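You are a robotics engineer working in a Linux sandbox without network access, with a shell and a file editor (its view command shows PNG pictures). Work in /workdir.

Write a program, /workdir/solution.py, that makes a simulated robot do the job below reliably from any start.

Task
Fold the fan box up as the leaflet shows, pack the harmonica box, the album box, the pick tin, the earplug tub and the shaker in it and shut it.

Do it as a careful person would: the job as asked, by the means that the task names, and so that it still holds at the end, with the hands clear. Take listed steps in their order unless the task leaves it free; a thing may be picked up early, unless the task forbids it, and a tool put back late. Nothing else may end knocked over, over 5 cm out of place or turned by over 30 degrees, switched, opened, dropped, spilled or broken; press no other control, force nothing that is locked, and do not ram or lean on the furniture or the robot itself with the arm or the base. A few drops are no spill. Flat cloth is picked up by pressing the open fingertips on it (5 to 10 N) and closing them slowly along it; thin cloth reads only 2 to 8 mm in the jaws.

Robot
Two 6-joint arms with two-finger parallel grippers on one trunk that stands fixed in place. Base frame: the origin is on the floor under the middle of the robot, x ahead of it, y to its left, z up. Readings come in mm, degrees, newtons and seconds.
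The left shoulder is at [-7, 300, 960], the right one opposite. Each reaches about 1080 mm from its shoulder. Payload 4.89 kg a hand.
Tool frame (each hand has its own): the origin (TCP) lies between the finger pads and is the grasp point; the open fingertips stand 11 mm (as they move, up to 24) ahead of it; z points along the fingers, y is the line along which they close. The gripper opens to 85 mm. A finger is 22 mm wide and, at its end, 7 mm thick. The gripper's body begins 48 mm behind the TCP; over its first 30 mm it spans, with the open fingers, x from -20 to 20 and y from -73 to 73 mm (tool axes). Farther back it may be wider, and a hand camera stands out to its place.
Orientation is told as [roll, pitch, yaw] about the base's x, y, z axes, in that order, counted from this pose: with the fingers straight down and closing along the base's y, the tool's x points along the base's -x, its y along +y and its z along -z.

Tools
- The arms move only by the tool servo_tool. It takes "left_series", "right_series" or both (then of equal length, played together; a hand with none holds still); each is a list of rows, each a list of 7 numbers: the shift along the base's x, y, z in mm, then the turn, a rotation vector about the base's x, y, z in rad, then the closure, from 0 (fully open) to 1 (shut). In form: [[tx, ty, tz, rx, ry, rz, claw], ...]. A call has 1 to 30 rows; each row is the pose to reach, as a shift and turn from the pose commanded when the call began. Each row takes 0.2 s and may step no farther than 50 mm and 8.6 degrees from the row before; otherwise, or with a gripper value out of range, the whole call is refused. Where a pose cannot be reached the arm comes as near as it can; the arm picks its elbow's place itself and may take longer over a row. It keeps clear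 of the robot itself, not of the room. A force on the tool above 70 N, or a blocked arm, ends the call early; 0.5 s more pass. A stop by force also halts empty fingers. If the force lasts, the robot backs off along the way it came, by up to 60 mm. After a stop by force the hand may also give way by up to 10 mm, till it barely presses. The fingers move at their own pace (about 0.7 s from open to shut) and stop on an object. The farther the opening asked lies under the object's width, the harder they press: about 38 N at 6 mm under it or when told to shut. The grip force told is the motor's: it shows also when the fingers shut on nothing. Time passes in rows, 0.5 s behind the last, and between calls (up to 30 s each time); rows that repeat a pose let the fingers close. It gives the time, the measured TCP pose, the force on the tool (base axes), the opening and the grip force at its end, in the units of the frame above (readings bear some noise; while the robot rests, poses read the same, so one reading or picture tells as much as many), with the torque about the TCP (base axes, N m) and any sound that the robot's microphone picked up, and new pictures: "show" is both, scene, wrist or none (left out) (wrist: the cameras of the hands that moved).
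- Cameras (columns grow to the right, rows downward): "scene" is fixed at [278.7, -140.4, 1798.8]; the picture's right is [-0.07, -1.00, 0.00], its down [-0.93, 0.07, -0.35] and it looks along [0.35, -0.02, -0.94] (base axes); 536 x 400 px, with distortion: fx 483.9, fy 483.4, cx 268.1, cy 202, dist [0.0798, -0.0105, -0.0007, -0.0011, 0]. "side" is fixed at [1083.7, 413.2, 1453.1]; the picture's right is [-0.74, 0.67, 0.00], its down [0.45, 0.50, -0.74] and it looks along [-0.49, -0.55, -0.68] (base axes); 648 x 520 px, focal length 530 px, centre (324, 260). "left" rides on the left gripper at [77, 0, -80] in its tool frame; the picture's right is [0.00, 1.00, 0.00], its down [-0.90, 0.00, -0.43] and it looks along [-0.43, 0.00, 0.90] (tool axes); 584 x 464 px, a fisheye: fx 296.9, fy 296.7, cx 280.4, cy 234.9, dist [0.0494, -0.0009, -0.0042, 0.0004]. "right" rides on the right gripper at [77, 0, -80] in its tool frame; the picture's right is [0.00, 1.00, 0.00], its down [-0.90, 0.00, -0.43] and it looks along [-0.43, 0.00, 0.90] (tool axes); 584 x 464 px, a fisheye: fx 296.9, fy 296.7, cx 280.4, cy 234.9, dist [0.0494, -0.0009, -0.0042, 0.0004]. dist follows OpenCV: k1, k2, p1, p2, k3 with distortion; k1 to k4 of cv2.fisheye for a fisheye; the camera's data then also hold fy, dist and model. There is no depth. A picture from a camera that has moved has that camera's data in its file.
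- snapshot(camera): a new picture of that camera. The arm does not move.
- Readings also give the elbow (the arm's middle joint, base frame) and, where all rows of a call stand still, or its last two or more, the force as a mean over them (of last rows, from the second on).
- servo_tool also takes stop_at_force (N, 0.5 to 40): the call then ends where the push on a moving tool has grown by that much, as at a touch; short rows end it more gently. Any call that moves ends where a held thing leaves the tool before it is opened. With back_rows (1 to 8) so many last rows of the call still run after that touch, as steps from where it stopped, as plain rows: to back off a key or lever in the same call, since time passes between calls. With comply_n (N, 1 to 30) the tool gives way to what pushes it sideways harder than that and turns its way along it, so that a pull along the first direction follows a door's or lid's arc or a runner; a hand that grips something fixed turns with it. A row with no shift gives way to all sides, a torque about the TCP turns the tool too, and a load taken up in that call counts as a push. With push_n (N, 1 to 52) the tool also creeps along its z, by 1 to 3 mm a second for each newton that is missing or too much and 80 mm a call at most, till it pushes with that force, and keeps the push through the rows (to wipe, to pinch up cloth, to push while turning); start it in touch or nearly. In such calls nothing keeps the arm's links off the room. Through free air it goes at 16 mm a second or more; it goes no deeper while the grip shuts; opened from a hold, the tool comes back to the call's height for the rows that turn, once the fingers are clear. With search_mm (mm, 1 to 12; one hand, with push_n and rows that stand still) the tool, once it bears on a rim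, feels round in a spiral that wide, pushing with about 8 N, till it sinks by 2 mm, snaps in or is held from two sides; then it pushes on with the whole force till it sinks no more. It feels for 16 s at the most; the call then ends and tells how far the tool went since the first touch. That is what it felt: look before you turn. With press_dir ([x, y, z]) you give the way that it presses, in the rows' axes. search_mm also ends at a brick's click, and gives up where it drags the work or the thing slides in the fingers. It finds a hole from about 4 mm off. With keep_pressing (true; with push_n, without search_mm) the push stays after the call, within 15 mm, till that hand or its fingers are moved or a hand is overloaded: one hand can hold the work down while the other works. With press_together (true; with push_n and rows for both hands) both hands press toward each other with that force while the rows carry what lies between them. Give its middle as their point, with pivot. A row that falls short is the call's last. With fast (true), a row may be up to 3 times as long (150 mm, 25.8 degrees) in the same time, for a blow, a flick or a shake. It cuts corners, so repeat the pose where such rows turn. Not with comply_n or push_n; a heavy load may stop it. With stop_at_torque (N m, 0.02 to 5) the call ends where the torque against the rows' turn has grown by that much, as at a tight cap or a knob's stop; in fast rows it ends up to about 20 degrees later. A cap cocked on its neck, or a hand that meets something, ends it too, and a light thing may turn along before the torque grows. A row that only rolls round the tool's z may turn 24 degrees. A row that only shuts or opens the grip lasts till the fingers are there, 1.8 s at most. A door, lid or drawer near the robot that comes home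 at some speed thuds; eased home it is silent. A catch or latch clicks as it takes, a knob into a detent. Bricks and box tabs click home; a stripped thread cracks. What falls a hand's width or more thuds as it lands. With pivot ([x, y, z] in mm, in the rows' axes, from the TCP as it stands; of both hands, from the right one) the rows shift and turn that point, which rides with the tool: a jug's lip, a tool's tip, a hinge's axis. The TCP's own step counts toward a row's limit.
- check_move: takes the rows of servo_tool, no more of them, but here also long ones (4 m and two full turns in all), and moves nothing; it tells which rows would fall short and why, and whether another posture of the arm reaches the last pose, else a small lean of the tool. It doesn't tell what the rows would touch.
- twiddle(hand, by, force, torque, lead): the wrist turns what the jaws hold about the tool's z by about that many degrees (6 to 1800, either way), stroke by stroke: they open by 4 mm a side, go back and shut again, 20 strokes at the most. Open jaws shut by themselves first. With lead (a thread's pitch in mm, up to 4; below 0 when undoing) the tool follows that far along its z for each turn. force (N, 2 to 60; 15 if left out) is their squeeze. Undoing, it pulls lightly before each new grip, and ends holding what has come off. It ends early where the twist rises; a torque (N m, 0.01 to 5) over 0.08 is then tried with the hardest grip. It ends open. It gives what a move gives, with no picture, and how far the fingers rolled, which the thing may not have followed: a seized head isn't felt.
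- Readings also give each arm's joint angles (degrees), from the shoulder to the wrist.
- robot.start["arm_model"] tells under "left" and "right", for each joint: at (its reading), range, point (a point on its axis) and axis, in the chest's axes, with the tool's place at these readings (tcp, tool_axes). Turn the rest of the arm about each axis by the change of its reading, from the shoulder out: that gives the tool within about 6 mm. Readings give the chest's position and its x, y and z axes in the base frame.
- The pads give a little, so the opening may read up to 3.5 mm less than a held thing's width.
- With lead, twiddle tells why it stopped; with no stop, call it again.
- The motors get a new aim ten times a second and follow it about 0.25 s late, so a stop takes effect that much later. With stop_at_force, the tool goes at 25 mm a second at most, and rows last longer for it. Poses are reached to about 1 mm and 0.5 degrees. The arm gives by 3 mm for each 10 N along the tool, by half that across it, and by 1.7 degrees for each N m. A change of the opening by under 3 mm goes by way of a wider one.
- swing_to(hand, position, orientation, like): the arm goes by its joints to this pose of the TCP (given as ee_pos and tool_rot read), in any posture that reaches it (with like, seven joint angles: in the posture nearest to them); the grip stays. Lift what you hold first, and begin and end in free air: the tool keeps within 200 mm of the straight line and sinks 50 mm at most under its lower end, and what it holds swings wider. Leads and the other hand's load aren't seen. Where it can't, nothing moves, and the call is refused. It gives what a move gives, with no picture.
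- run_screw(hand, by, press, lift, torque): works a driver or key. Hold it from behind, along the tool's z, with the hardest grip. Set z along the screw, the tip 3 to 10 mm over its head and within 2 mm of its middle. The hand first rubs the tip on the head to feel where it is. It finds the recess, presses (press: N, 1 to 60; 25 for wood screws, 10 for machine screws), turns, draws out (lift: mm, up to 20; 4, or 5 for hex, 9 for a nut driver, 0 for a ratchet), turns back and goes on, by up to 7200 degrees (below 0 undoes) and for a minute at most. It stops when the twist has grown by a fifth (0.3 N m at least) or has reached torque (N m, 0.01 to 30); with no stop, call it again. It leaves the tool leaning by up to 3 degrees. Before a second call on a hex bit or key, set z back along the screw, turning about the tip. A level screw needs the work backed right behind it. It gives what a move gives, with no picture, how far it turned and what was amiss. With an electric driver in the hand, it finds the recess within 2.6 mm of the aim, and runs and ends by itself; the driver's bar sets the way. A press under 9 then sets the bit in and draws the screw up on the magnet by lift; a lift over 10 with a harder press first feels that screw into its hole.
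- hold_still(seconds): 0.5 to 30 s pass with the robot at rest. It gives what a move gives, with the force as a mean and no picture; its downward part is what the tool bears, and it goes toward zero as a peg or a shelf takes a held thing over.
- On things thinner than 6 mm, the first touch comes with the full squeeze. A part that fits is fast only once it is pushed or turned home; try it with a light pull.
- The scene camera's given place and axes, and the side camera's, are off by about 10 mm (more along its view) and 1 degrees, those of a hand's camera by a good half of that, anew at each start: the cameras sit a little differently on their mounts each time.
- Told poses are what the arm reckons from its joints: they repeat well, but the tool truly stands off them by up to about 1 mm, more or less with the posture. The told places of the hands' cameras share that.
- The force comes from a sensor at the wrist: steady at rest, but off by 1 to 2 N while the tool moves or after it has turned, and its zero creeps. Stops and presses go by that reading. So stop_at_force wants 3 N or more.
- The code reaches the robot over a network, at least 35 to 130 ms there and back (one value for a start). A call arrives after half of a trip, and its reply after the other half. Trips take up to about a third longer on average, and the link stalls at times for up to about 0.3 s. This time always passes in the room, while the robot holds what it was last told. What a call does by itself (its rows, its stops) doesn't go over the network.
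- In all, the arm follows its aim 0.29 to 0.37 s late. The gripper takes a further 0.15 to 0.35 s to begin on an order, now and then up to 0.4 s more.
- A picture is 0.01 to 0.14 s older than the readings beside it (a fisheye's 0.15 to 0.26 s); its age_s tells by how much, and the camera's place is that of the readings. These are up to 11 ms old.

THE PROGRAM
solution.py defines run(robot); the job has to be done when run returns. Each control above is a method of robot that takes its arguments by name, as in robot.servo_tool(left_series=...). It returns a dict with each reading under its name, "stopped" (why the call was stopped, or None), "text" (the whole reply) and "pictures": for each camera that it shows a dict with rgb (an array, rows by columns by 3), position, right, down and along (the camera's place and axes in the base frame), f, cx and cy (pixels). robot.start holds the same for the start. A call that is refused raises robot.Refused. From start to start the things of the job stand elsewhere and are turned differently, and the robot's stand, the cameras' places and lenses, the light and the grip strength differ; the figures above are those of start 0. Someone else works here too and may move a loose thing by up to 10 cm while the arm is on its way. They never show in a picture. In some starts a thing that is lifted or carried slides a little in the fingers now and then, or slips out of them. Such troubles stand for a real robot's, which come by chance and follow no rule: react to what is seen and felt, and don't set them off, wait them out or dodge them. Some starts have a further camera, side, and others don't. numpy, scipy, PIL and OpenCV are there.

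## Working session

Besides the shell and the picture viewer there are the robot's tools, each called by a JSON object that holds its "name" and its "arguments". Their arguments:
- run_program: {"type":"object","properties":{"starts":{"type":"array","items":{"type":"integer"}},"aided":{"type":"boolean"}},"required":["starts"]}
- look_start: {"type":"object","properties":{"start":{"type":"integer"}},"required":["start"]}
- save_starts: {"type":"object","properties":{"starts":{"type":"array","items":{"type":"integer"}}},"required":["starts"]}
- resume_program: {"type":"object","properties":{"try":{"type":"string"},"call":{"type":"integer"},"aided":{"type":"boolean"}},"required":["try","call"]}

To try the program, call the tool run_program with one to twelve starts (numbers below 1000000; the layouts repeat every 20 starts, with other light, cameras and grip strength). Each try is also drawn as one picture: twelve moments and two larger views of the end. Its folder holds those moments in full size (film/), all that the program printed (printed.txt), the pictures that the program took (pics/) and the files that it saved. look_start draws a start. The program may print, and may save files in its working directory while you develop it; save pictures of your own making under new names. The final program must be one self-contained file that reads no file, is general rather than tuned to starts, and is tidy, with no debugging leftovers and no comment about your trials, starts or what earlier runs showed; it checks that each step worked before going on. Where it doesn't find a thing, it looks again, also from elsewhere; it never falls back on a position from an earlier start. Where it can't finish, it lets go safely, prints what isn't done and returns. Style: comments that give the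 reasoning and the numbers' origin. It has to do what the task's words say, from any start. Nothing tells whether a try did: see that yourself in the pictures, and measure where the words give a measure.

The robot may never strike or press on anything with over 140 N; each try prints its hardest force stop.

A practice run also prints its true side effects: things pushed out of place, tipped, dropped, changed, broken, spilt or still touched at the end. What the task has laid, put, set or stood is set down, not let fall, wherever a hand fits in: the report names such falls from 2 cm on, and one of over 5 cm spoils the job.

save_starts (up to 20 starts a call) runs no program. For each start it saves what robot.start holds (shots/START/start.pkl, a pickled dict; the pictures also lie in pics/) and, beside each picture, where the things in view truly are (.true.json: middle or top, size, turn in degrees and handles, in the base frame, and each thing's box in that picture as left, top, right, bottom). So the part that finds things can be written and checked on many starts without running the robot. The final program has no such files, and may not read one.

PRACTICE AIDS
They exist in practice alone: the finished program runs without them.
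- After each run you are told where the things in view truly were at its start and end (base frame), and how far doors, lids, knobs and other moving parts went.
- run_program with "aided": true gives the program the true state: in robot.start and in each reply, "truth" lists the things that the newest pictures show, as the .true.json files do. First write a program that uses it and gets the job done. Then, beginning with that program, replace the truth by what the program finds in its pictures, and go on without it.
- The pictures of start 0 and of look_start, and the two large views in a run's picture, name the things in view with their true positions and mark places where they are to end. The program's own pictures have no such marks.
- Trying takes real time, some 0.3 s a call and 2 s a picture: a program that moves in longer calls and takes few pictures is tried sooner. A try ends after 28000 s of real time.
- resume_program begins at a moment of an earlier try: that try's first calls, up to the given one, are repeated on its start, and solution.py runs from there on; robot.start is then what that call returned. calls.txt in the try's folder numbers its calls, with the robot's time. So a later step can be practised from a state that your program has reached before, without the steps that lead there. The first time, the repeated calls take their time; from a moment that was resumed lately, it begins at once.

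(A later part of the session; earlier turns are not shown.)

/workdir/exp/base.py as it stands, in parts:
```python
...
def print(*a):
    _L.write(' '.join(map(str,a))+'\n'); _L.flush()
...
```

```bash
cd /workdir && sed -n 960,1521p solution.py
```

```text
    hinge = Hinge(("side", x), SIDE_HEIGHT, 10)
    # From 135 degrees on the ears drag on the blank; they give way and are left
    # bent back by 35. The last pose lies 8 mm inside the side, to press it on.
    bend = [hinge.at(*place) for place in ((0, 34), (-15, 33), (-26, 26), (-35.5, 12))]
    bench.state.update({("ear", x, y): -35 for y in (FRONT, BACK)})
    fold_up(bench, hinge, bend, 8, viewpoint, 80)


def slide_box(bench, hand, handle, viewpoint, x, y):
    """Pinch a standing wall and slide the box to (x, y), square to the table."""
    arms = bench.arms
    wide = handle._replace(gap=40)
    above = wide._replace(place=np.add(handle.place, (0, 0, 60)))
    for _ in range(TRIES + 1):
        bench.look(hand, viewpoint)
        state = bench.state
        if np.hypot(state["x"] - x, state["y"] - y) < 10 and abs(state["yaw"]) < 4:
            return
        arms.go(hand, above, wide, rest=0)
        if arms.grip(hand, 0) > 1:
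            # Straight away from the things first, and only then the turn.
            for change in ({"y": max(y, state["y"])}, {"x": x, "y": y, "yaw": 0.0}):
                bench.adopt({**bench.state, **change})
                if not arms.go(hand, handle, step=12, carrying=True):
                    short = arms.frame[:3, :3] @ (arms.measured(hand).place - handle.place)
                    bench.adopt({**bench.state, "x": bench.state["x"] + short[0], "y": bench.state["y"] + short[1]})
                    break
        arms.grip(hand, wide.gap)
        arms.go(hand, arms.raised(hand, CLEAR), rest=0)
    raise Trouble("the box does not follow the hand")


def fold_sides(bench):
    """Leaflet, step 2. The first side then serves as a handle.

    By it the blank goes where there is room to work: away from the leaflet, 50 mm
    clear of the things, and with its far edge in the left arm's reach.
    """
    arms, state = bench.arms, bench.state
    fold_side(bench, NEAR)
    bench.seek(THINGS)
    # The floor ends 18 mm from the table's edge; where reach runs short, only 4.
    x = np.clip(710, bench.edge + SIDE_X + 4, bench.edge + SIDE_X + 18)
    finger = x + SIDE_X + SIDE_HEIGHT + 9 + FINGER
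    in_reach = FIRST_AXIS[LEFT][1] - np.sqrt(max(REACH ** 2 - (finger - FIRST_AXIS[LEFT][0]) ** 2, 0))
    y = max(bench.things_end() + 50 + FRONT_END + CARD, in_reach, state["y"])
    slide_box(bench, LEFT, Pose((-SIDE_X - 0.5, 20, 18), tool(-90)), Pose((-10, 60, 120), tool(-45)), x, y)
    arms.move({LEFT: [Pose((60, 80, 120), tool())], RIGHT: [Pose((0, -100, 100), HOLDING[RIGHT])]})
    fold_side(bench, FAR)


def fold_ear(bench, hand, x, y):
    """Sweep an ear inward, then press it against its side between the fingers."""
    def pad(inward, beyond, gap, height=26):
        """The inner pad stands so far inside the side and beyond the ear's crease."""
        return Pose((x * (SIDE_X + 1 - inward + gap / 2), y * (EAR_Y + beyond), height), tool(-90 * y), gap)

    arms = bench.arms
    arms.go(hand, pad(-48, 36, 0, CLEAR), pad(-48, 36, 0), step=30, rest=0)
    arms.go(hand, pad(0, 42, 0), pad(20, 30, 0), pad(20, 45, 0), *[pad(20, 45, 70)] * 3,
            pad(22, 25, 70), pad(25, 5, 70), pad(22, -15, 70), pad(18, -28, 70), step=11)
    # A gap of 16 mm, 43 mm from the crease, bends it to 164 degrees.
    arms.go(hand, pad(16, -32, 50), pad(16, -32, 35), pad(16, -32, 24), pad(15, -32, 16), step=5, rest=4)
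    arms.go(hand, pad(20, -30, 50), pad(30, -10, 70), pad(30, 10, 70, 30), pad(30, 10, 70, CLEAR), step=15, rest=0)


def fold_ears(bench):
    """Leaflet, step 3. Each hand folds the pair on its side while the other holds."""
    arms = bench.arms
    for hand, y in ((LEFT, BACK), (RIGHT, FRONT)):
        viewpoint = Pose((0, 70 * y, 105), tool(-90 * y))
        if y == FRONT:
            arms.move({RIGHT: [arms.raised(RIGHT, 20), Pose((0, -110, 90), HOLDING[RIGHT]), viewpoint],
                       LEFT: [arms.aim(LEFT), Pose((0, 100, 90), HOLDING[LEFT])]}, rest=2)
            bench.look(RIGHT)
        hold_down(bench, OTHER[hand], 0, -45 * y, force=36)
        waiting = (FAR, NEAR)
        for _ in range(TRIES):
            for x in waiting:
                fold_ear(bench, hand, x, y)
                bench.state.update({("ear", x, y): 92, ("side", x): 85})
            view = bench.look(hand, viewpoint)
            waiting = [x for x in waiting if bench.angle(view, ("ear", x, y), -50) < 75]
            if not waiting:
                break
        else:
            raise Trouble("an ear does not stay in")


def roll_front_wall(bench):
    """Leaflet, steps 4 and 5, while the left hand still pins the floor."""
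    def pad(y, height, lean=0, gap=0):
        return Pose((0, y - gap / 2, height), tool(lean=(0, -lean)), gap)

    arms = bench.arms
    # More than 16 N would buckle the three panels in a row.
    lift_edge(bench, RIGHT, Hinge("wall top", FRONT_END - TOP_Y), Pose((0, -110, 105), tool(90)), 16)
    arms.go(RIGHT, pad(-210, 60, 35), pad(-210, 20, 35), rest=0)
    # The finger leans in under the lifted edge and carries it over the ears.
    arms.go(RIGHT, pad(-210, 5, 35), pad(-196, 5, 35), pad(-188, 22, 35), pad(-175, 40, 35), pad(-158, 58, 35),
            pad(-135, 72, 30), pad(-115, 78, 20), pad(-103, 80, 15), pad(-90, 80, 10), pad(-78, 76, 5),
            pad(-68, 72), step=7, rest=2)
    # Then one finger backs the wall from outside, while the other turns the
    # inner wall down and draws it in.
    for y, height, gap in ((-68, 72, 50), (-60, 52, 50), (-60, 42, 42), (-65, 31, 34), (-75, 22, 24)):
        arms.go(RIGHT, pad(y, height, gap=gap), step=7, rest=2)
    # The tabs may scrape over the floor. So the pinch begins low and rises as it
    # closes: its friction then lifts the inner wall instead of wedging it.
    for low in (18, 13, 10):
        for y, height, gap in ((-79, low, 20), (-84, low + 1, 14), (-90, low + 4, 7), (DOUBLE_WALL_Y, low + 7, 0)):
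            arms.go(RIGHT, pad(y, height, gap=gap), step=7, rest=2)
        if 6.5 < arms.measured(RIGHT).gap < 12:  # three layers of card and their play
            break
        arms.go(RIGHT, pad(-74, low + 7, gap=26), pad(-72, low - 4, gap=28), rest=3)
    else:
        raise Trouble("the inner wall did not roll over")
    seat_tabs(bench)
    bench.state.update(dict.fromkeys(["front wall", "wall top", "inner wall", ("side", NEAR), ("side", FAR),
                                      ("ear", NEAR, FRONT), ("ear", FAR, FRONT)], 90))


def seat_tabs(bench):
    """Press the wall's top down with the left hand till both tabs click home.

    The right hand's pinch brings the tabs over their slots, but also clamps the
    inner wall. So it is eased in steps of 3 mm, the least that the fingers make
    directly: the wall has to slide down before it can spring inward.
    """
    def pinch(x, gap):
        return Pose((x, DOUBLE_WALL_Y, 24), tool(), gap)

    def press(y, height):
        return Pose((-70, y, height), tool(-90, (-25, 0)))

    arms = bench.arms
    arms.go(RIGHT, pinch(0, 17), pinch(0, 17), pinch(60, 17), pinch(60, 11), step=15, rest=3)
    arms.go(LEFT, arms.raised(LEFT, 20), Pose((0, 30, 80), HOLDING[LEFT]), press(-30, 85), press(-92.5, 70),
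            press(-92.5, 60))
    for attempt in range(TRIES + 1):
        arms.grip(RIGHT, 0)
        arms.go(LEFT, press(-92, 31), step=3, rest=2)  # some 43 N on a top 51 mm high
        for gap in np.arange(4 + 0.8 * attempt, 14, 3.2):
            arms.grip(RIGHT, gap)
        # Tabs that came down beside their slots are wedged as long as it presses.
        arms.go(LEFT, press(-92, 60), step=8)
        if arms.clicks >= 2:
            break
    arms.grip(RIGHT, 30)
    arms.move({LEFT: [press(-92, 70), press(0, 100), Pose((-40, 250, 130), tool())],
               RIGHT: [arms.aim(RIGHT), arms.raised(RIGHT, CLEAR)]})
    if arms.clicks < 2:
        raise Trouble("the tabs did not click into their slots")


def fold_wings_and_flap(bench):
    """Leaflet, step 6. The box first comes back, for the right hand to reach the lid."""
    arms = bench.arms
    bench.seek(THINGS)
    # 65 mm stay between wall and things for the open hand. The right arm
    # reaches the lid with ease once the box is 30 mm right of the robot's middle.
    y = min(bench.state["y"], max(bench.things_end() + WALL_Y + 65, -30))
    slide_box(bench, RIGHT, Pose((0, DOUBLE_WALL_Y, 22), tool()), Pose((10, -110, 130), tool()), bench.state["x"], y)
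    viewpoints = {NEAR: Pose((10, 320, 120), tool()), FAR: Pose((80, 320, 120), tool())}
    arms.move({LEFT: [viewpoints[NEAR]],
               RIGHT: [arms.aim(RIGHT), Pose((0, 50, 100), HOLDING[RIGHT]), Pose((0, 200, 60), HOLDING[RIGHT])]})
    for x, viewpoint in viewpoints.items():
        hold_down(bench, RIGHT, -10 * x, 235)
        # A wing has to stay upright by itself, or it would land on the side's top.
        hinge = Hinge(("wing", x), WING_DEPTH, 248)
        fold_up(bench, hinge, hinge.arc(30, (90, 110, 130, 150, 161)), 5, viewpoint, 86)
    viewpoint = Pose((0, 310, 105), tool(-90))
    hold_down(bench, RIGHT, 0, 215, viewpoint)
    # Nothing latches the lid: the flap holds it by pressing on the front wall.
    # So it is bent just past upright, which leaves it its spring.
    hinge = Hinge("flap", FLAP_DEPTH)
    fold_up(bench, hinge, hinge.arc(28.5, (90, 105)), 0, viewpoint, 38)


def raise_back_wall(bench):
    """Leaflet, step 7. A push on the lid would bend the wrong crease, so the
    left hand takes the near wing and turns lid and back wall as one piece."""
    def on_wing(angle, gap=0, back=0):
        """The wing is held 4 degrees past upright, since it keeps any bend outward."""
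        turned = PANELS["back wall"].fold(angle) @ PANELS["wing", NEAR].fold(4)
        return Pose(apply(turned, (-WING_X, 262 + back, 15 + back)), turned[:3, :3] @ tool(-90, (0, 45)), gap)

    arms, holding = bench.arms, HOLDING[RIGHT]
    arms.move({RIGHT: [arms.raised(RIGHT, 20), Pose((0, 200, 70), holding), Pose((30, 25, 85), holding)],
               LEFT: [Pose((-40, 340, 110), tool(-90))]}, rest=2)
    bench.look(LEFT)
    hold_down(bench, RIGHT, 30, 25, force=22)
    for _ in range(TRIES):
        angle = bench.state.get("back wall", 0)
        arms.go(LEFT, on_wing(angle, 36, 70), on_wing(angle, 36), rest=0)
        if arms.grip(LEFT, 0) > 1 and arms.go(LEFT, *map(on_wing, np.linspace(angle, 91, 14)), carrying=True):
            arms.wait(6)  # held for a while, a crease keeps some 8 degrees more
            # The lid's weight brings it back to about 37 degrees: it is led there.
            arms.go(LEFT, *map(on_wing, range(84, 40, -7)), carrying=True)
        arms.grip(LEFT, 36)
        bench.state["back wall"] = 37
        away = arms.aim(LEFT, -70 * arms.aim(LEFT).axes[:, 2])
        view = bench.look(LEFT, away, Pose((-70, 230, 250), tool()))
        if bench.angle(view, "back wall", 0, 90) > 24:
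            arms.move({RIGHT: [arms.raised(RIGHT, CLEAR), Pose((20, -10, 130), tool())],
                       LEFT: [Pose((-70, 400, 250), tool(-90))]})
            return
    raise Trouble("the back wall does not stay up")


# ------------------------------------------------------------------- packing

GRIP_HEIGHT = 4.5
RELEASE = 8.0  # the gap reads up to 3.5 mm too small, so this frees a thing by 2 mm a side
NUDGE = 4.0    # fingers that lack this much room only nudge a neighbour aside
OVER_BOX = Pose((20, -10, 130), tool())

Grip = namedtuple("Grip", "pose width along room")


def at_height(pose, height):
    return pose._replace(place=np.array([*pose.place[:2], height]))


def spot_in_box(bench, thing):
    """A thing's x, y and yaw in the box frame; half a turn makes no difference."""
    spot = np.linalg.inv(bench.arms.frame) @ bench.spots[thing]
    return spot[0, 3], spot[1, 3], (np.degrees(np.arctan2(spot[1, 0], spot[0, 0])) + 90) % 180 - 90


def in_box(x, y):
    return abs(x) < SIDE_X and abs(y) < WALL_Y


def lies_in_box(bench, thing):
    return in_box(*spot_in_box(bench, thing)[:2])


def room_among_things(bench, thing, points, level=0):
    """How far these points of the box frame stay from the other things that rise over the level."""
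    points = apply(bench.arms.frame, points)
    return min((clearance(points, spot, other) for other, spot in bench.spots.items()
                if other != thing and other.height > level), default=np.inf)


def ground_under(bench, thing):
    """The height of what a thing lies on: the table, the box's floor or another thing."""
    middle = bench.spots[thing][None, :3, 3]
    under = [other.height for other, spot in bench.spots.items()
             if other != thing and clearance(middle, spot, other) < 0]
    return CARD * lies_in_box(bench, thing) + max(under, default=0)


def room_for_thing(bench, thing, x, y, yaw):
    """How far a thing lying there stays from the others, and from where wings and flap go."""
    points = apply(level_frame(x, y, 0, yaw), np.vstack([footprint(thing), footprint(thing) / 2]))
    walls = np.min((80, 82) - np.abs(points[:, :2] - (0, 8))) if in_box(x, y) else np.inf
    return min(walls, room_among_things(bench, thing, points))


def room_for_hand(bench, thing, pose):
    """How far the fingertips stay from other things, and tips and knuckles from the walls.

    The tips are 10 mm thick; at the walls' height the fingers stand out by 27.
    """
    hand, half = frame(pose.place, pose.axes), pose.gap / 2
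    tips = np.vstack([rectangle(FINGER, 5) + (0, sign * (half + 5), 0) for sign in (-1, 1)])
    x, y, _ = apply(hand, np.vstack([tips, rectangle(16, half + 27) - (0, 0, 44)])).T
    if abs(pose.place[0]) < SIDE_X and pose.place[1] > -WALL_Y:
        # The back is still open between the ears, which end 37 mm from the middle.
        walls = np.min([SIDE_X - 2 - abs(x), y + WALL_Y - 8, np.maximum(37 - abs(x), EAR_Y - 2 - y)])
    else:
        walls = np.min(np.maximum(abs(x) - SIDE_X, -y - WALL_Y)) - 2
    return min(walls, room_among_things(bench, thing, apply(hand, tips), pose.place[2]))


def plan_grip(bench, thing):
    """The grip that best keeps the fingers off other things and the box's walls.

    Where there is room it goes upright across the middle, with 10 mm of play a
    side. The camera is turned toward the robot or the box, where the air is free.
    Near the room's wall it rather leans about the closing line: with one finger
    lower than the other, the upper one would miss so flat a thing.
    """
    x, y, yaw = spot_in_box(bench, thing)
    ground = ground_under(bench, thing)
    leans = (span(10, 10), span(16, 8)) if y > -WALL_Y - 70 else ([0], [0])  # to get by the box's walls
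    ways = [(yaw, thing.width, thing.length), (yaw + 90, thing.length, thing.width)]
    if is_round(thing):
        ways = [(angle, thing.width, 0) for angle in range(0, 180, 15)]
    options = []
    for angle, width, length in ways:
        angle = (angle + 115) % 180 - 115
        plays = [play for play in (10, 6, 4) if width + 2 * play <= OPEN]
        for along, play, *lean in grid(span(0.2 * length, 6), plays, *leans):
            wish = Pose((*(x, y) + polar(along, angle), ground), tool(angle, lean), width + 2 * play)
            poses = [wish] if bench.clears_wall(wish) else [bench.off_wall(wish), bench.off_wall(wish, wish.axes[:, 1])]
            for pose in filter(bench.clears_wall, poses):
                dip = np.abs(pose.axes[2, :2]) @ (FINGER, pose.gap / 2 + 7)  # of a leaning hand's lowest corner
                room = room_for_hand(bench, thing, pose)
                # All is weighed against a millimetre of room. A wrist that leans
                # far along x costs reach and nears the leaflet.
                merit = (min(room, 3) + 0.25 * play - 0.08 * abs(along) - 0.08 * width
                         - 0.005 * abs(angle) - 0.7 * dip - 20 * pose.axes[0, 2] ** 2)
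                pose = at_height(pose, ground + max(GRIP_HEIGHT, dip + 1.5))
                options.append((merit, Grip(pose, width, along, room)))
    if not options:
        raise Trouble(f"the {thing.name} lies too near the wall")
    return max(options, key=lambda option: option[0])[1]


def plan_places(bench, thing, hand):
    """Where a thing is to end, and where this hand, told from its middle, sets it down.

    It ends at its own place or, if another has fallen there, at the nearest free
    one. A hand that leans or holds it lengthwise may have no room there; it sets
    the thing down, in the box or before it, where it can take it the usual way.
    """
    usual = Pose(np.zeros(3), tool(-90 * is_round(thing)), thing.width + RELEASE)

    def lack(place, poses, finger_room=-NUDGE):
        rooms = [room_for_hand(bench, thing, pose._replace(place=pose.place + (*place, 0))) for pose in poses]
        return max(0, 4 - room_for_thing(bench, thing, *place, 0), finger_room - min(rooms))

    def nearest(wish, places, *needs):
        """A millimetre of lacking room weighs as much as 40 of distance, two as 160."""
        return min(places, key=lambda place: np.hypot(*place - wish) + 40 * lack(place, *needs) ** 2)

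    inside = grid(span(60, 5), span(70, 5))
    goal = nearest(thing.place, inside, [usual], 2) if lack(thing.place, [usual]) else thing.place
    if lack(goal, [hand]) < lack(goal, [usual]) + 1:
        return goal, goal
    return goal, nearest(goal, np.vstack([inside, inside + (40, -230)]), [usual, hand], 9)


def pick_up(bench, thing):
    """Take a thing; give the grip if it is in the fingers, else None.

    It may have been moved, so the hand only goes down where it has just seen it.
    """
    arms = bench.arms
    # The front wall hides too much of the things on its other side to measure them.
    nearby = [other for other in THINGS if lies_in_box(bench, other) == lies_in_box(bench, thing)]
    for attempt in range(2 * TRIES):
        hover = at_height(plan_grip(bench, thing).pose, 90)
        arms.go(RIGHT, arms.raised(RIGHT, 90), hover, rest=2)
        view = arms.view(RIGHT)
        if not (thing in bench.note_things(view, nearby) or attempt and bench.note_things(view, [thing], True)):
            bench.seek([thing])
        grip = plan_grip(bench, thing)
        if np.linalg.norm(grip.pose.place[:2] - hover.place[:2]) < 15:
            break
    x, y, _ = grip.pose.place
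    if grip.room < 0 and not in_box(x, y) and in_box(x, y + 50):
        # It has fallen close before the front wall: the box makes way.
        slide_box(bench, RIGHT, Pose((0, DOUBLE_WALL_Y, 38), tool()), OVER_BOX, bench.state["x"], bench.state["y"] + 40)
        return None
    arms.go(RIGHT, at_height(grip.pose, 90), at_height(grip.pose, 60), rest=0)
    # An early touch may be on something that the thing lies on or leans against.
    if not arms.go(RIGHT, grip.pose, step=5, stop_at_force=5):
        arms.go(RIGHT, arms.aim(RIGHT, (0, 0, 3)))
    # The lower tip is kept at its height up to the thing's width. 8 mm under its
    # thinnest side gives the full squeeze, however it lies.
    sink = abs(grip.pose.axes[2, 1]) * (grip.pose.gap - grip.width) / 2
    closed = arms.to_tcp(arms.aim(RIGHT, (0, 0, -sink))._replace(gap=grip.width))._replace(gap=thing.height - 8)
    arms.go(RIGHT, arms.to_tip(closed), rest=4)
    if arms.holds(RIGHT) and arms.measured(RIGHT).gap < grip.width + 5:
        return grip
    arms.grip(RIGHT, grip.pose.gap)
    return None


def set_down(arms, height):
    """Lower what the right hand holds till it rests and let go; tell if it was held till then."""
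    arms.go(RIGHT, at_height(arms.aim(RIGHT), height), step=4, stop_at_force=4, carrying=True)
    held = arms.holds(RIGHT)
    arms.grip(RIGHT, min(arms.measured(RIGHT).gap + RELEASE, OPEN))
    arms.go(RIGHT, arms.raised(RIGHT, 90), step=20, rest=0)
    return held


def carry_in(bench, thing, grip):
    """Carry the thing in; give the place where it is to end, or None if it slipped.

    It is kept 13 mm over the other things and the wall. One that isn't held
    across its width may have been caught by an edge, and hang down from it.
    """
    arms = bench.arms
    start = arms.aim(RIGHT)
    yaw = -90 * (grip.width == thing.length)  # the round tub is always held along x
    # The thing stays level if the hand keeps its lean about the closing line.
    axes = tool(yaw) @ turn("y", np.degrees(np.arcsin(start.axes[2, 0])))
    offset = np.append(polar(grip.along, yaw), 0)
    goal, place = plan_places(bench, thing, Pose(offset, axes, grip.width + RELEASE))
    hang = start.place[2] if abs(arms.measured(RIGHT).gap - thing.width) < 5 else thing.width
    gate, low, high = -WALL_Y - 20 - thing.length / 2, 36 + hang, 64 + hang
    over = Pose(offset + (*place, high), axes, start.gap)
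    way = [at_height(start, high)]
    if start.place[1] < gate:
        # In by the wall's middle: fingers could not get it out of a corner again.
        way = [at_height(start, low), *(over._replace(place=(0, gate, z)) for z in (low, high))]
    if not (arms.go(RIGHT, *way, over, step=25, rest=2, carrying=True) and arms.holds(RIGHT)):
        return None
    bench.track(arms.view(RIGHT))
    if arms.go(RIGHT, over, rest=0, carrying=True) and set_down(arms, CARD + 2):
        bench.spots[thing] = arms.frame @ level_frame(*place, 0, 0)
        return goal
    return None


def is_packed(bench, thing, place, tries):
    """A thing that has fallen or lies off its place is picked up again.

    It stays anywhere in the box if it is less in the way than the fingers would
    be, or if they have tried enough; even on edge it fits under the lid.
    """
    x, y, yaw = spot_in_box(bench, thing)
    if place is not None and np.hypot(x - place[0], y - place[1]) < 12 and (is_round(thing) or abs(yaw) < 12):
        return True
    return in_box(x, y) and (
        tries > TRIES or plan_grip(bench, thing).room < min(-NUDGE, room_for_thing(bench, thing, x, y, yaw)))


def pack(bench):
    """Put the things in one by one, and look into the box after each."""
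    arms, tries, places = bench.arms, dict.fromkeys(THINGS, 0), dict.fromkeys(THINGS)
    current = THINGS[0]
    while True:
        view = bench.look(RIGHT, arms.raised(RIGHT, 90), OVER_BOX)
        seen = bench.note_things(view, THINGS)
        seen += bench.note_things(view, [thing for thing in THINGS if tries[thing] and thing not in seen], True)
        waiting = [thing for thing in THINGS
                   if thing not in seen or not is_packed(bench, thing, places[thing], tries[thing])]
        if not waiting:
            return
        # One that has fallen goes first, as it may lie on another.
        if current not in waiting:
            current = waiting[0]
        if tries[current] > 2 * TRIES:
            raise Trouble(f"the {current.name} does not get into the box")
        tries[current] += 1
        grip = pick_up(bench, current)
        if grip:
            places[current] = carry_in(bench, current, grip)

# ------------------------------------------------------------------ shutting

def lid_point(wall, lid, along):
    """A point on the middle line of the lid's outside, so far from its crease."""
    return apply(PANELS["back wall"].fold(wall) @ PANELS["lid"].fold(lid), (0, LID_Y + along, 0))


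def behind_lid(wall, lid, along, lean):
    """The shut left hand, with its side against the lid."""
    axes = tool(-90, (0, lean))
    return Pose(lid_point(wall, lid, along) + axes[:, 0] * FINGER, axes)


def astride(lid, back=0, up=0):
    """The open left hand with one fingertip behind the back wall, one on the lid.

    The first is a fence, 4 mm off the wall and 15 mm under the lid's crease. So
    the hand leans 10 degrees more than the lid slopes.
    """
    axes = tool(lean=(0, 100 - lid))
    return Pose((0, WALL_Y + 5.5 + back, 35 + up) - axes[:, 1] * OPEN / 2, axes, OPEN)


def shoehorn(y, height=61, lean=15):
    """The right fingers' sides as a slope that ends at y, just over the front wall."""
    axes = tool(90, (0, -lean))
    return Pose((0, y, height) + axes[:, 0] * FINGER, axes, 40)


def swing_lid_over(bench):
    """Push the lid from behind till it leans over the box, which the right hand holds."""
    arms = bench.arms
    handle = Pose((0, DOUBLE_WALL_Y, 28), tool(), 30)
    below = max(bench.state["back wall"] - 22, 12)
    entry = behind_lid(below, 0, 215, 45)
    arms.move({RIGHT: [at_height(handle, 90)], LEFT: [entry._replace(place=(0, 400, 200))]}, rest=2)
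    bench.look(RIGHT)
    arms.move({RIGHT: [at_height(handle, 70), handle], LEFT: [arms.aim(LEFT), entry]})
    if arms.grip(RIGHT, 0) < 6:
        raise Trouble("the front wall is not between the fingers")
    way = ((below, 0, 160, 45), (25, 0, 160, 45), (35, 0, 160, 45), (45, 2, 160, 45), (55, 3, 160, 45),
           (65, 6, 155, 40), (75, 8, 150, 35), (85, 10, 145, 30), (90, 15, 140, 25), (90, 22, 135, 20))
    arms.go(LEFT, *(behind_lid(*place) for place in way), step=15, rest=2)
    arms.grip(RIGHT, handle.gap)
    arms.go(RIGHT, at_height(handle, 62), Pose((0, -150, 75), tool(), 30), shoehorn(-130, 30, 35), rest=0)
    # Out of the lid's way, the right hand still keeps the box from sliding off.
    arms.go(RIGHT, shoehorn(-WALL_Y - 2, 30, 35), step=8)
    arms.go(LEFT, behind_lid(90, 35, 120, 20), behind_lid(90, 48, 100, 25),
            Pose(lid_point(90, 52, 90), tool(lean=(0, 30))), astride(70, 8, 16), astride(72, 3, 1), astride(73),
            step=10)
    arms.go(RIGHT, shoehorn(-150, 30, 35), shoehorn(-150), rest=0)


def tuck_flap(bench):
    """Lead the flap in behind the front wall and press the lid; tell if it is home."""
    arms = bench.arms
    arms.go(LEFT, astride(73))
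    # Both hands give way, which leaves the flap's edge 10 mm inside the wall.
    arms.go(RIGHT, shoehorn(-120), shoehorn(-74), step=6, rest=2)
    arms.go(LEFT, *map(astride, (76, 79, 82, 85)), rest=2)
    arms.go(RIGHT, shoehorn(-150), step=15)
    arms.go(LEFT, *map(astride, (88, 91, 93)), rest=2)
    hand = arms.measured(LEFT)
    return (hand.place - hand.axes[:, 1] * OPEN / 2)[2] < lid_point(90, 86, 80)[2]


def shut(bench):
    """Leaflet, step 8."""
    arms = bench.arms
    swing_lid_over(bench)
    if not any(tuck_flap(bench) for _ in range(TRIES)):
        raise Trouble("the lid does not go home")
    arms.wait(10)  # for the creases to set
    arms.go(LEFT, astride(90, 5, 5), astride(90, 10, 70), step=15, rest=0)
    bench.state.update(dict.fromkeys(["back wall", "lid", "flap", ("wing", NEAR), ("wing", FAR)], 90))
    arms.move({LEFT: [Pose((-60, 220, 170), tool(), OPEN)], RIGHT: [Pose((0, -170, 110), tool())]})
    arms.wait(3)
    if bench.angle(bench.look(RIGHT), "lid", 30, 96) < 84:
        raise Trouble("the lid does not stay shut")


# ------------------------------------------------------------------- the job

STEPS = (
    ("find the flat box", Bench.survey),
    ("fold the sides up", fold_sides),
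    ("fold the ears in", fold_ears),
    ("fold the front wall up and roll it over", roll_front_wall),
    ("fold the wings and the flap up", fold_wings_and_flap),
    ("fold the back wall up", raise_back_wall),
    ("pack the five things", pack),
    ("shut the lid", shut),
)


def let_go(arms):
    """Set down what is held, ease the fingers and lift both hands clear."""
    if arms.holds(RIGHT) and arms.aim(RIGHT).gap > 0:
        set_down(arms, GRIP_HEIGHT)
    eased = {hand: arms.measured(hand) for hand in HANDS}
    eased = {hand: pose._replace(gap=min(pose.gap + 15, OPEN)) for hand, pose in eased.items()}
    arms.move({hand: [pose] for hand, pose in eased.items()}, rest=4)
    arms.move({hand: [arms.raised(hand, 290)] for hand in HANDS}, step=15)  # over an upright lid


def run(robot):
    bench = Bench(robot)
    for number, (_, step) in enumerate(STEPS):
        try:
            step(bench)
        except (Trouble, robot.Refused) as trouble:
            print(f"Stopped: {trouble}. Not done: {'; '.join(name for name, _ in STEPS[number:])}.")
            try:
                let_go(bench.arms)
            except (Trouble, robot.Refused) as further:
                print(f"The hands may not be clear: {further}.")
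            return
    print("The fan box is folded, packed and shut.")
```

```bash
cd /workdir && ls runs/053_start80 && head -5 runs/053_start80/calls.txt && for s in $(seq 70 81); do echo "== $s: $(wc -l < runs/053_start$s/calls.txt)"; grep -n -i "stop\|left the\|thud\|slip" runs/053_start$s/calls.txt | cut -c1-170 | grep -v "as was asked" | head -12; done
```

```text
calls.txt
film
film.png
pics
printed.txt
solution.py
1 0.1 s snapshot
2 0.2 s snapshot
3 4.1 s servo_tool
4 4.1 s snapshot
5 4.2 s snapshot
== 70: 299
== 71: 305
== 72: 297
== 73: 289
== 74: 306
== 75: 290
== 76: 298
== 77: 297
== 78: 302
== 79: 299
== 80: 306
== 81: 319
```

```bash
cd /workdir && cat build && tail -c 200 src/7_pack.py | cat -A | tail -4 && head -3 src/8_*.py | cat -A && (python3 -m pycodestyle --max-line-length=120 solution.py 2>&1 | head; python3 -m pyflakes solution.py 2>&1 | head)
```

```text
#!/bin/bash
# build [extra dev files]: main.py = final program; solution.py = main + extras
cd /workdir; cat src/[0-9]_*.py > main.py; cat main.py "$@" > solution.py; python3 -m py_compile solution.py
        grip = pick_up(bench, current)$
        if grip:$
            places[current] = carry_in(bench, current, grip)$
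$
# ------------------------------------------------------------------ shutting$
$
def lid_point(wall, lid, along):$
python3.13: No module named pycodestyle
python3.13: No module named pyflakes
```

```bash
cd /workdir && python3 - <<'E'
import glob,os
for s in range(70,82):
    L=[l.split() for l in open(f'runs/053_start{s}/calls.txt')]
    code=''.join({'snapshot':'S','servo_tool':'.','hold_still':'H'}[l[3]] for l in L)
    parts=code.split('H')
    print(s,len(parts),[len(p) for p in parts])
    print('    first:',parts[0])
    print('    pack :',parts[-3])
E
ls runs/053_start81/pics | head -100 | tr '\n' ' '; cat pv.py
```

```text
70 8 [29, 31, 93, 17, 30, 89, 2, 1]
    first: SS.SS.SS.SS.SS....S.......S..
    pack : ...S..S.S....S.....S.S....S.....S.S....S.....S.S....S.....S.S....S.....S.S...............
71 8 [29, 31, 91, 17, 30, 97, 2, 1]
    first: SS.SS.SS.SS.SS....S.......S..
    pack : ...S..S.S....S.....S.S....S.....S.S....S.....S.S....S.....S.S.....S.S....S.....S.S...............
72 8 [29, 31, 91, 17, 30, 89, 2, 1]
    first: SS.SS.SS.SS.SS....S.......S..
    pack : ...S..S.S....S.....S.S....S.....S.S....S.....S.S....S.....S.S....S.....S.S...............
73 8 [29, 31, 83, 17, 30, 89, 2, 1]
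    first: SS.SS.SS.SS.SS....S.......S..
    pack : ...S..S.S....S.....S.S....S.....S.S....S.....S.S....S.....S.S....S.....S.S...............
74 8 [29, 31, 92, 17, 30, 97, 2, 1]
    first: SS.SS.SS.SS.SS....S.......S..
    pack : ...S..S.S....S.....S.S.....S.S....S.....S.S....S.....S.S....S.....S.S....S.....S.S...............
75 8 [29, 31, 84, 17, 30, 89, 2, 1]
    first: SS.SS.SS.SS.SS....S.......S..
    pack : ...S..S.S....S.....S.S....S.....S.S....S.....S.S....S.....S.S....S.....S.S...............
76 8 [29, 31, 92, 17, 30, 89, 2, 1]
    first: SS.SS.SS.SS.SS....S.......S..
    pack : ...S..S.S....S.....S.S....S.....S.S....S.....S.S....S.....S.S....S.....S.S...............
77 8 [29, 31, 91, 17, 30, 89, 2, 1]
    first: SS.SS.SS.SS.SS....S.......S..
    pack : ...S..S.S....S.....S.S....S.....S.S....S.....S.S....S.....S.S....S.....S.S...............
78 8 [29, 33, 94, 17, 30, 89, 2, 1]
    first: SS.SS.SS.SS.SS....S.......S..
    pack : ...S..S.S....S.....S.S....S.....S.S....S.....S.S....S.....S.S....S.....S.S...............
79 8 [29, 31, 92, 17, 30, 90, 2, 1]
    first: SS.SS.SS.SS.SS....S.......S..
    pack : ...S..S.S.....S.....S.S....S.....S.S....S.....S.S....S.....S.S....S.....S.S...............
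80 8 [30, 33, 88, 17, 30, 98, 2, 1]
    first: SS.SS.SS.SS.SS....S........S..
    pack : ...S..S.S....S.....S.S......S.S....S.....S.S....S.....S.S....S.....S.S....S.....S.S...............
81 8 [29, 31, 92, 17, 30, 110, 2, 1]
    first: SS.SS.SS.SS.SS....S.......S..
    pack : ...S..S.S....S.....S.S....S.....S.S.....S.S....S.....S.S....S.....S.S....S.....S.S....S.....S.S...............
000_left.json 000_left.png 000_right.json 000_right.png 000_scene.json 000_scene.png 000_side.json 000_side.png 001_left.json 001_left.png 002_right.json 002_right.png 004_left.json 004_left.png 005_right.json 005_right.png 008_left.json 008_left.png 009_right.json 009_right.png 011_left.json 011_left.png 012_right.json 012_right.png 015_left.json 015_left.png 016_right.json 016_right.png 022_left.json 022_left.png 033_left.json 033_left.png 042_left.json 042_left.png 044_right.json 044_right.png 047_left.json 047_left.png 057_left.json 057_left.png 065_left.json 065_left.png 076_left.json 076_left.png 084_left.json 084_left.png 089_left.json 089_left.png 102_left.json 102_left.png 105_right.json 105_right.png 109_right.json 109_right.png 121_right.json 121_right.png 131_right.json 131_right.png 161_right.json 161_right.png 163_right.json 163_right.png 172_right.json 172_right.png 178_left.json 178_left.png 187_left.json 187_left.png 194_left.json 194_left.png 198_left.json 198_left.png 207_left.json 207_left.png 214_left.json 214_left.png 219_left.json 219_left.png 228_left.json 228_left.png 233_left.json 233_left.png 235_left.json 235_left.png 239_left.json 239_left.png 248_left.json 248_left.png 252_right.json 252_right.png 254_right.json 254_right.png 259_right.json 259_right.png 266_right.json 266_right.png 268_right.json 268_right.png 273_right.json 273_right.png from off import *
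ims=[]
for a in sys.argv[1:]:
    if '_' in a: d='runs/'+a; F=run_files(d); continue
    im=cv2.imread(F[int(a)])[:330,60:500].copy(); cv2.putText(im,d[5:]+' '+a,(5,18),0,.6,(0,255,255),2); ims.append(im)
montage(ims)
```

```bash
cd /workdir && python3 - <<'E'
import glob,cv2,numpy as np,re
rows=[]
for s in (71,74,80,81):
    L=[l.split() for l in open(f'runs/053_start{s}/calls.txt')]
    code=''.join({'snapshot':'S','servo_tool':'.','hold_still':'H'}[l[3]] for l in L)
    start=[m.start() for m in re.finditer('H',code)][-3]
    m=re.search(r'S\.S\.{5,6}S\.S',code[start:])
    a=start+m.start(); b=start+m.end()
    print(s,[(L[i][0],L[i][1],L[i][3][:4]) for i in range(a,b)])
    ims=[]
    for i in range(a,b):
        if code[i]=='S':
            im=cv2.imread(glob.glob(f'runs/053_start{s}/pics/{int(L[i][0]):03d}_*.png')[0])[:330,60:500].copy()
            cv2.putText(im,f'{s} call {L[i][0]}',(5,18),0,.6,(0,255,255),2); ims.append(im)
    rows.append(np.hstack(ims))
cv2.imwrite('/tmp/extra.png',np.vstack(rows))
s=81
fs=[f for f in sorted(glob.glob('runs/053_start81/pics/*_right.png')) if int(f.split('/')[-1][:3])>=250]
print(fs)
E
```

```text
71 [('262', '579.3', 'snap'), ('263', '583.6', 'serv'), ('264', '583.7', 'snap'), ('265', '585.1', 'serv'), ('266', '588.4', 'serv'), ('267', '590.1', 'serv'), ('268', '592.8', 'serv'), ('269', '595.3', 'serv'), ('270', '595.4', 'snap'), ('271', '599.2', 'serv'), ('272', '599.4', 'snap')]Traceback (most recent call last):
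  File "<stdin>", line 13, in <module>
IndexError: list index out of range
```

View /tmp/extra.png

```text
The path /tmp/extra.png does not exist. Please provide a valid path.
```

```bash
cd /workdir && python3 - <<'E'
import glob,cv2,numpy as np,re
def tile(f,t):
    im=cv2.imread(f)[:330,60:500].copy(); cv2.putText(im,t,(5,18),0,.6,(0,255,255),2); return im
rows=[]
for s in (71,74,80,81):
    L=[l.split() for l in open(f'runs/053_start{s}/calls.txt')]
    code=''.join({'snapshot':'S','servo_tool':'.','hold_still':'H'}[l[3]] for l in L)
    fs=[f for f in sorted(glob.glob(f'runs/053_start{s}/pics/*.png')) if not f.split('/')[-1].startswith('000')]
    snaps=[i for i,c in enumerate(code) if c=='S']; assert len(snaps)==len(fs),(len(snaps),len(fs))
    F=dict(zip(snaps,fs))
    start=[m.start() for m in re.finditer('H',code)][-3]
    m=re.search(r'S\.S\.{5,6}S\.S',code[start:])
    a=start+m.start(); b=start+m.end()
    print(s,[(L[i][0],L[i][1],L[i][3][:4]) for i in range(a,b)])
    rows.append(np.hstack([tile(F[i],f'{s} call {L[i][0]}') for i in range(a,b) if code[i]=='S']))
cv2.imwrite('/tmp/extra.png',np.vstack(rows))
ims=[tile(F[i],f'{s} call {L[i][0]}') for i in snaps if i>=b]
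ims+= [np.zeros_like(ims[0])]*(-len(ims)%4)
cv2.imwrite('/tmp/extra81.png',np.vstack([np.hstack(ims[i:i+4]) for i in range(0,len(ims),4)]))
E
```

```text
71 [('262', '579.3', 'snap'), ('263', '583.6', 'serv'), ('264', '583.7', 'snap'), ('265', '585.1', 'serv'), ('266', '588.4', 'serv'), ('267', '590.1', 'serv'), ('268', '592.8', 'serv'), ('269', '595.3', 'serv'), ('270', '595.4', 'snap'), ('271', '599.2', 'serv'), ('272', '599.4', 'snap')]
74 [('224', '497.9', 'snap'), ('225', '501.6', 'serv'), ('226', '501.6', 'snap'), ('227', '503.4', 'serv'), ('228', '506.7', 'serv'), ('229', '508.4', 'serv'), ('230', '510.9', 'serv'), ('231', '513.4', 'serv'), ('232', '513.5', 'snap'), ('233', '517.2', 'serv'), ('234', '517.3', 'snap')]
80 [('223', '487.6', 'snap'), ('224', '491.6', 'serv'), ('225', '491.6', 'snap'), ('226', '493.5', 'serv'), ('227', '496.4', 'serv'), ('228', '497.5', 'serv'), ('229', '499.1', 'serv'), ('230', '500.9', 'serv'), ('231', '504.4', 'serv'), ('232', '504.4', 'snap'), ('233', '508.9', 'serv'), ('234', '509.0', 'snap')]
81 [('237', '510.1', 'snap'), ('238', '513.9', 'serv'), ('239', '513.9', 'snap'), ('240', '515.4', 'serv'), ('241', '518.7', 'serv'), ('242', '520.3', 'serv'), ('243', '522.0', 'serv'), ('244', '525.1', 'serv'), ('245', '525.1', 'snap'), ('246', '529.2', 'serv'), ('247', '529.3', 'snap')]
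```

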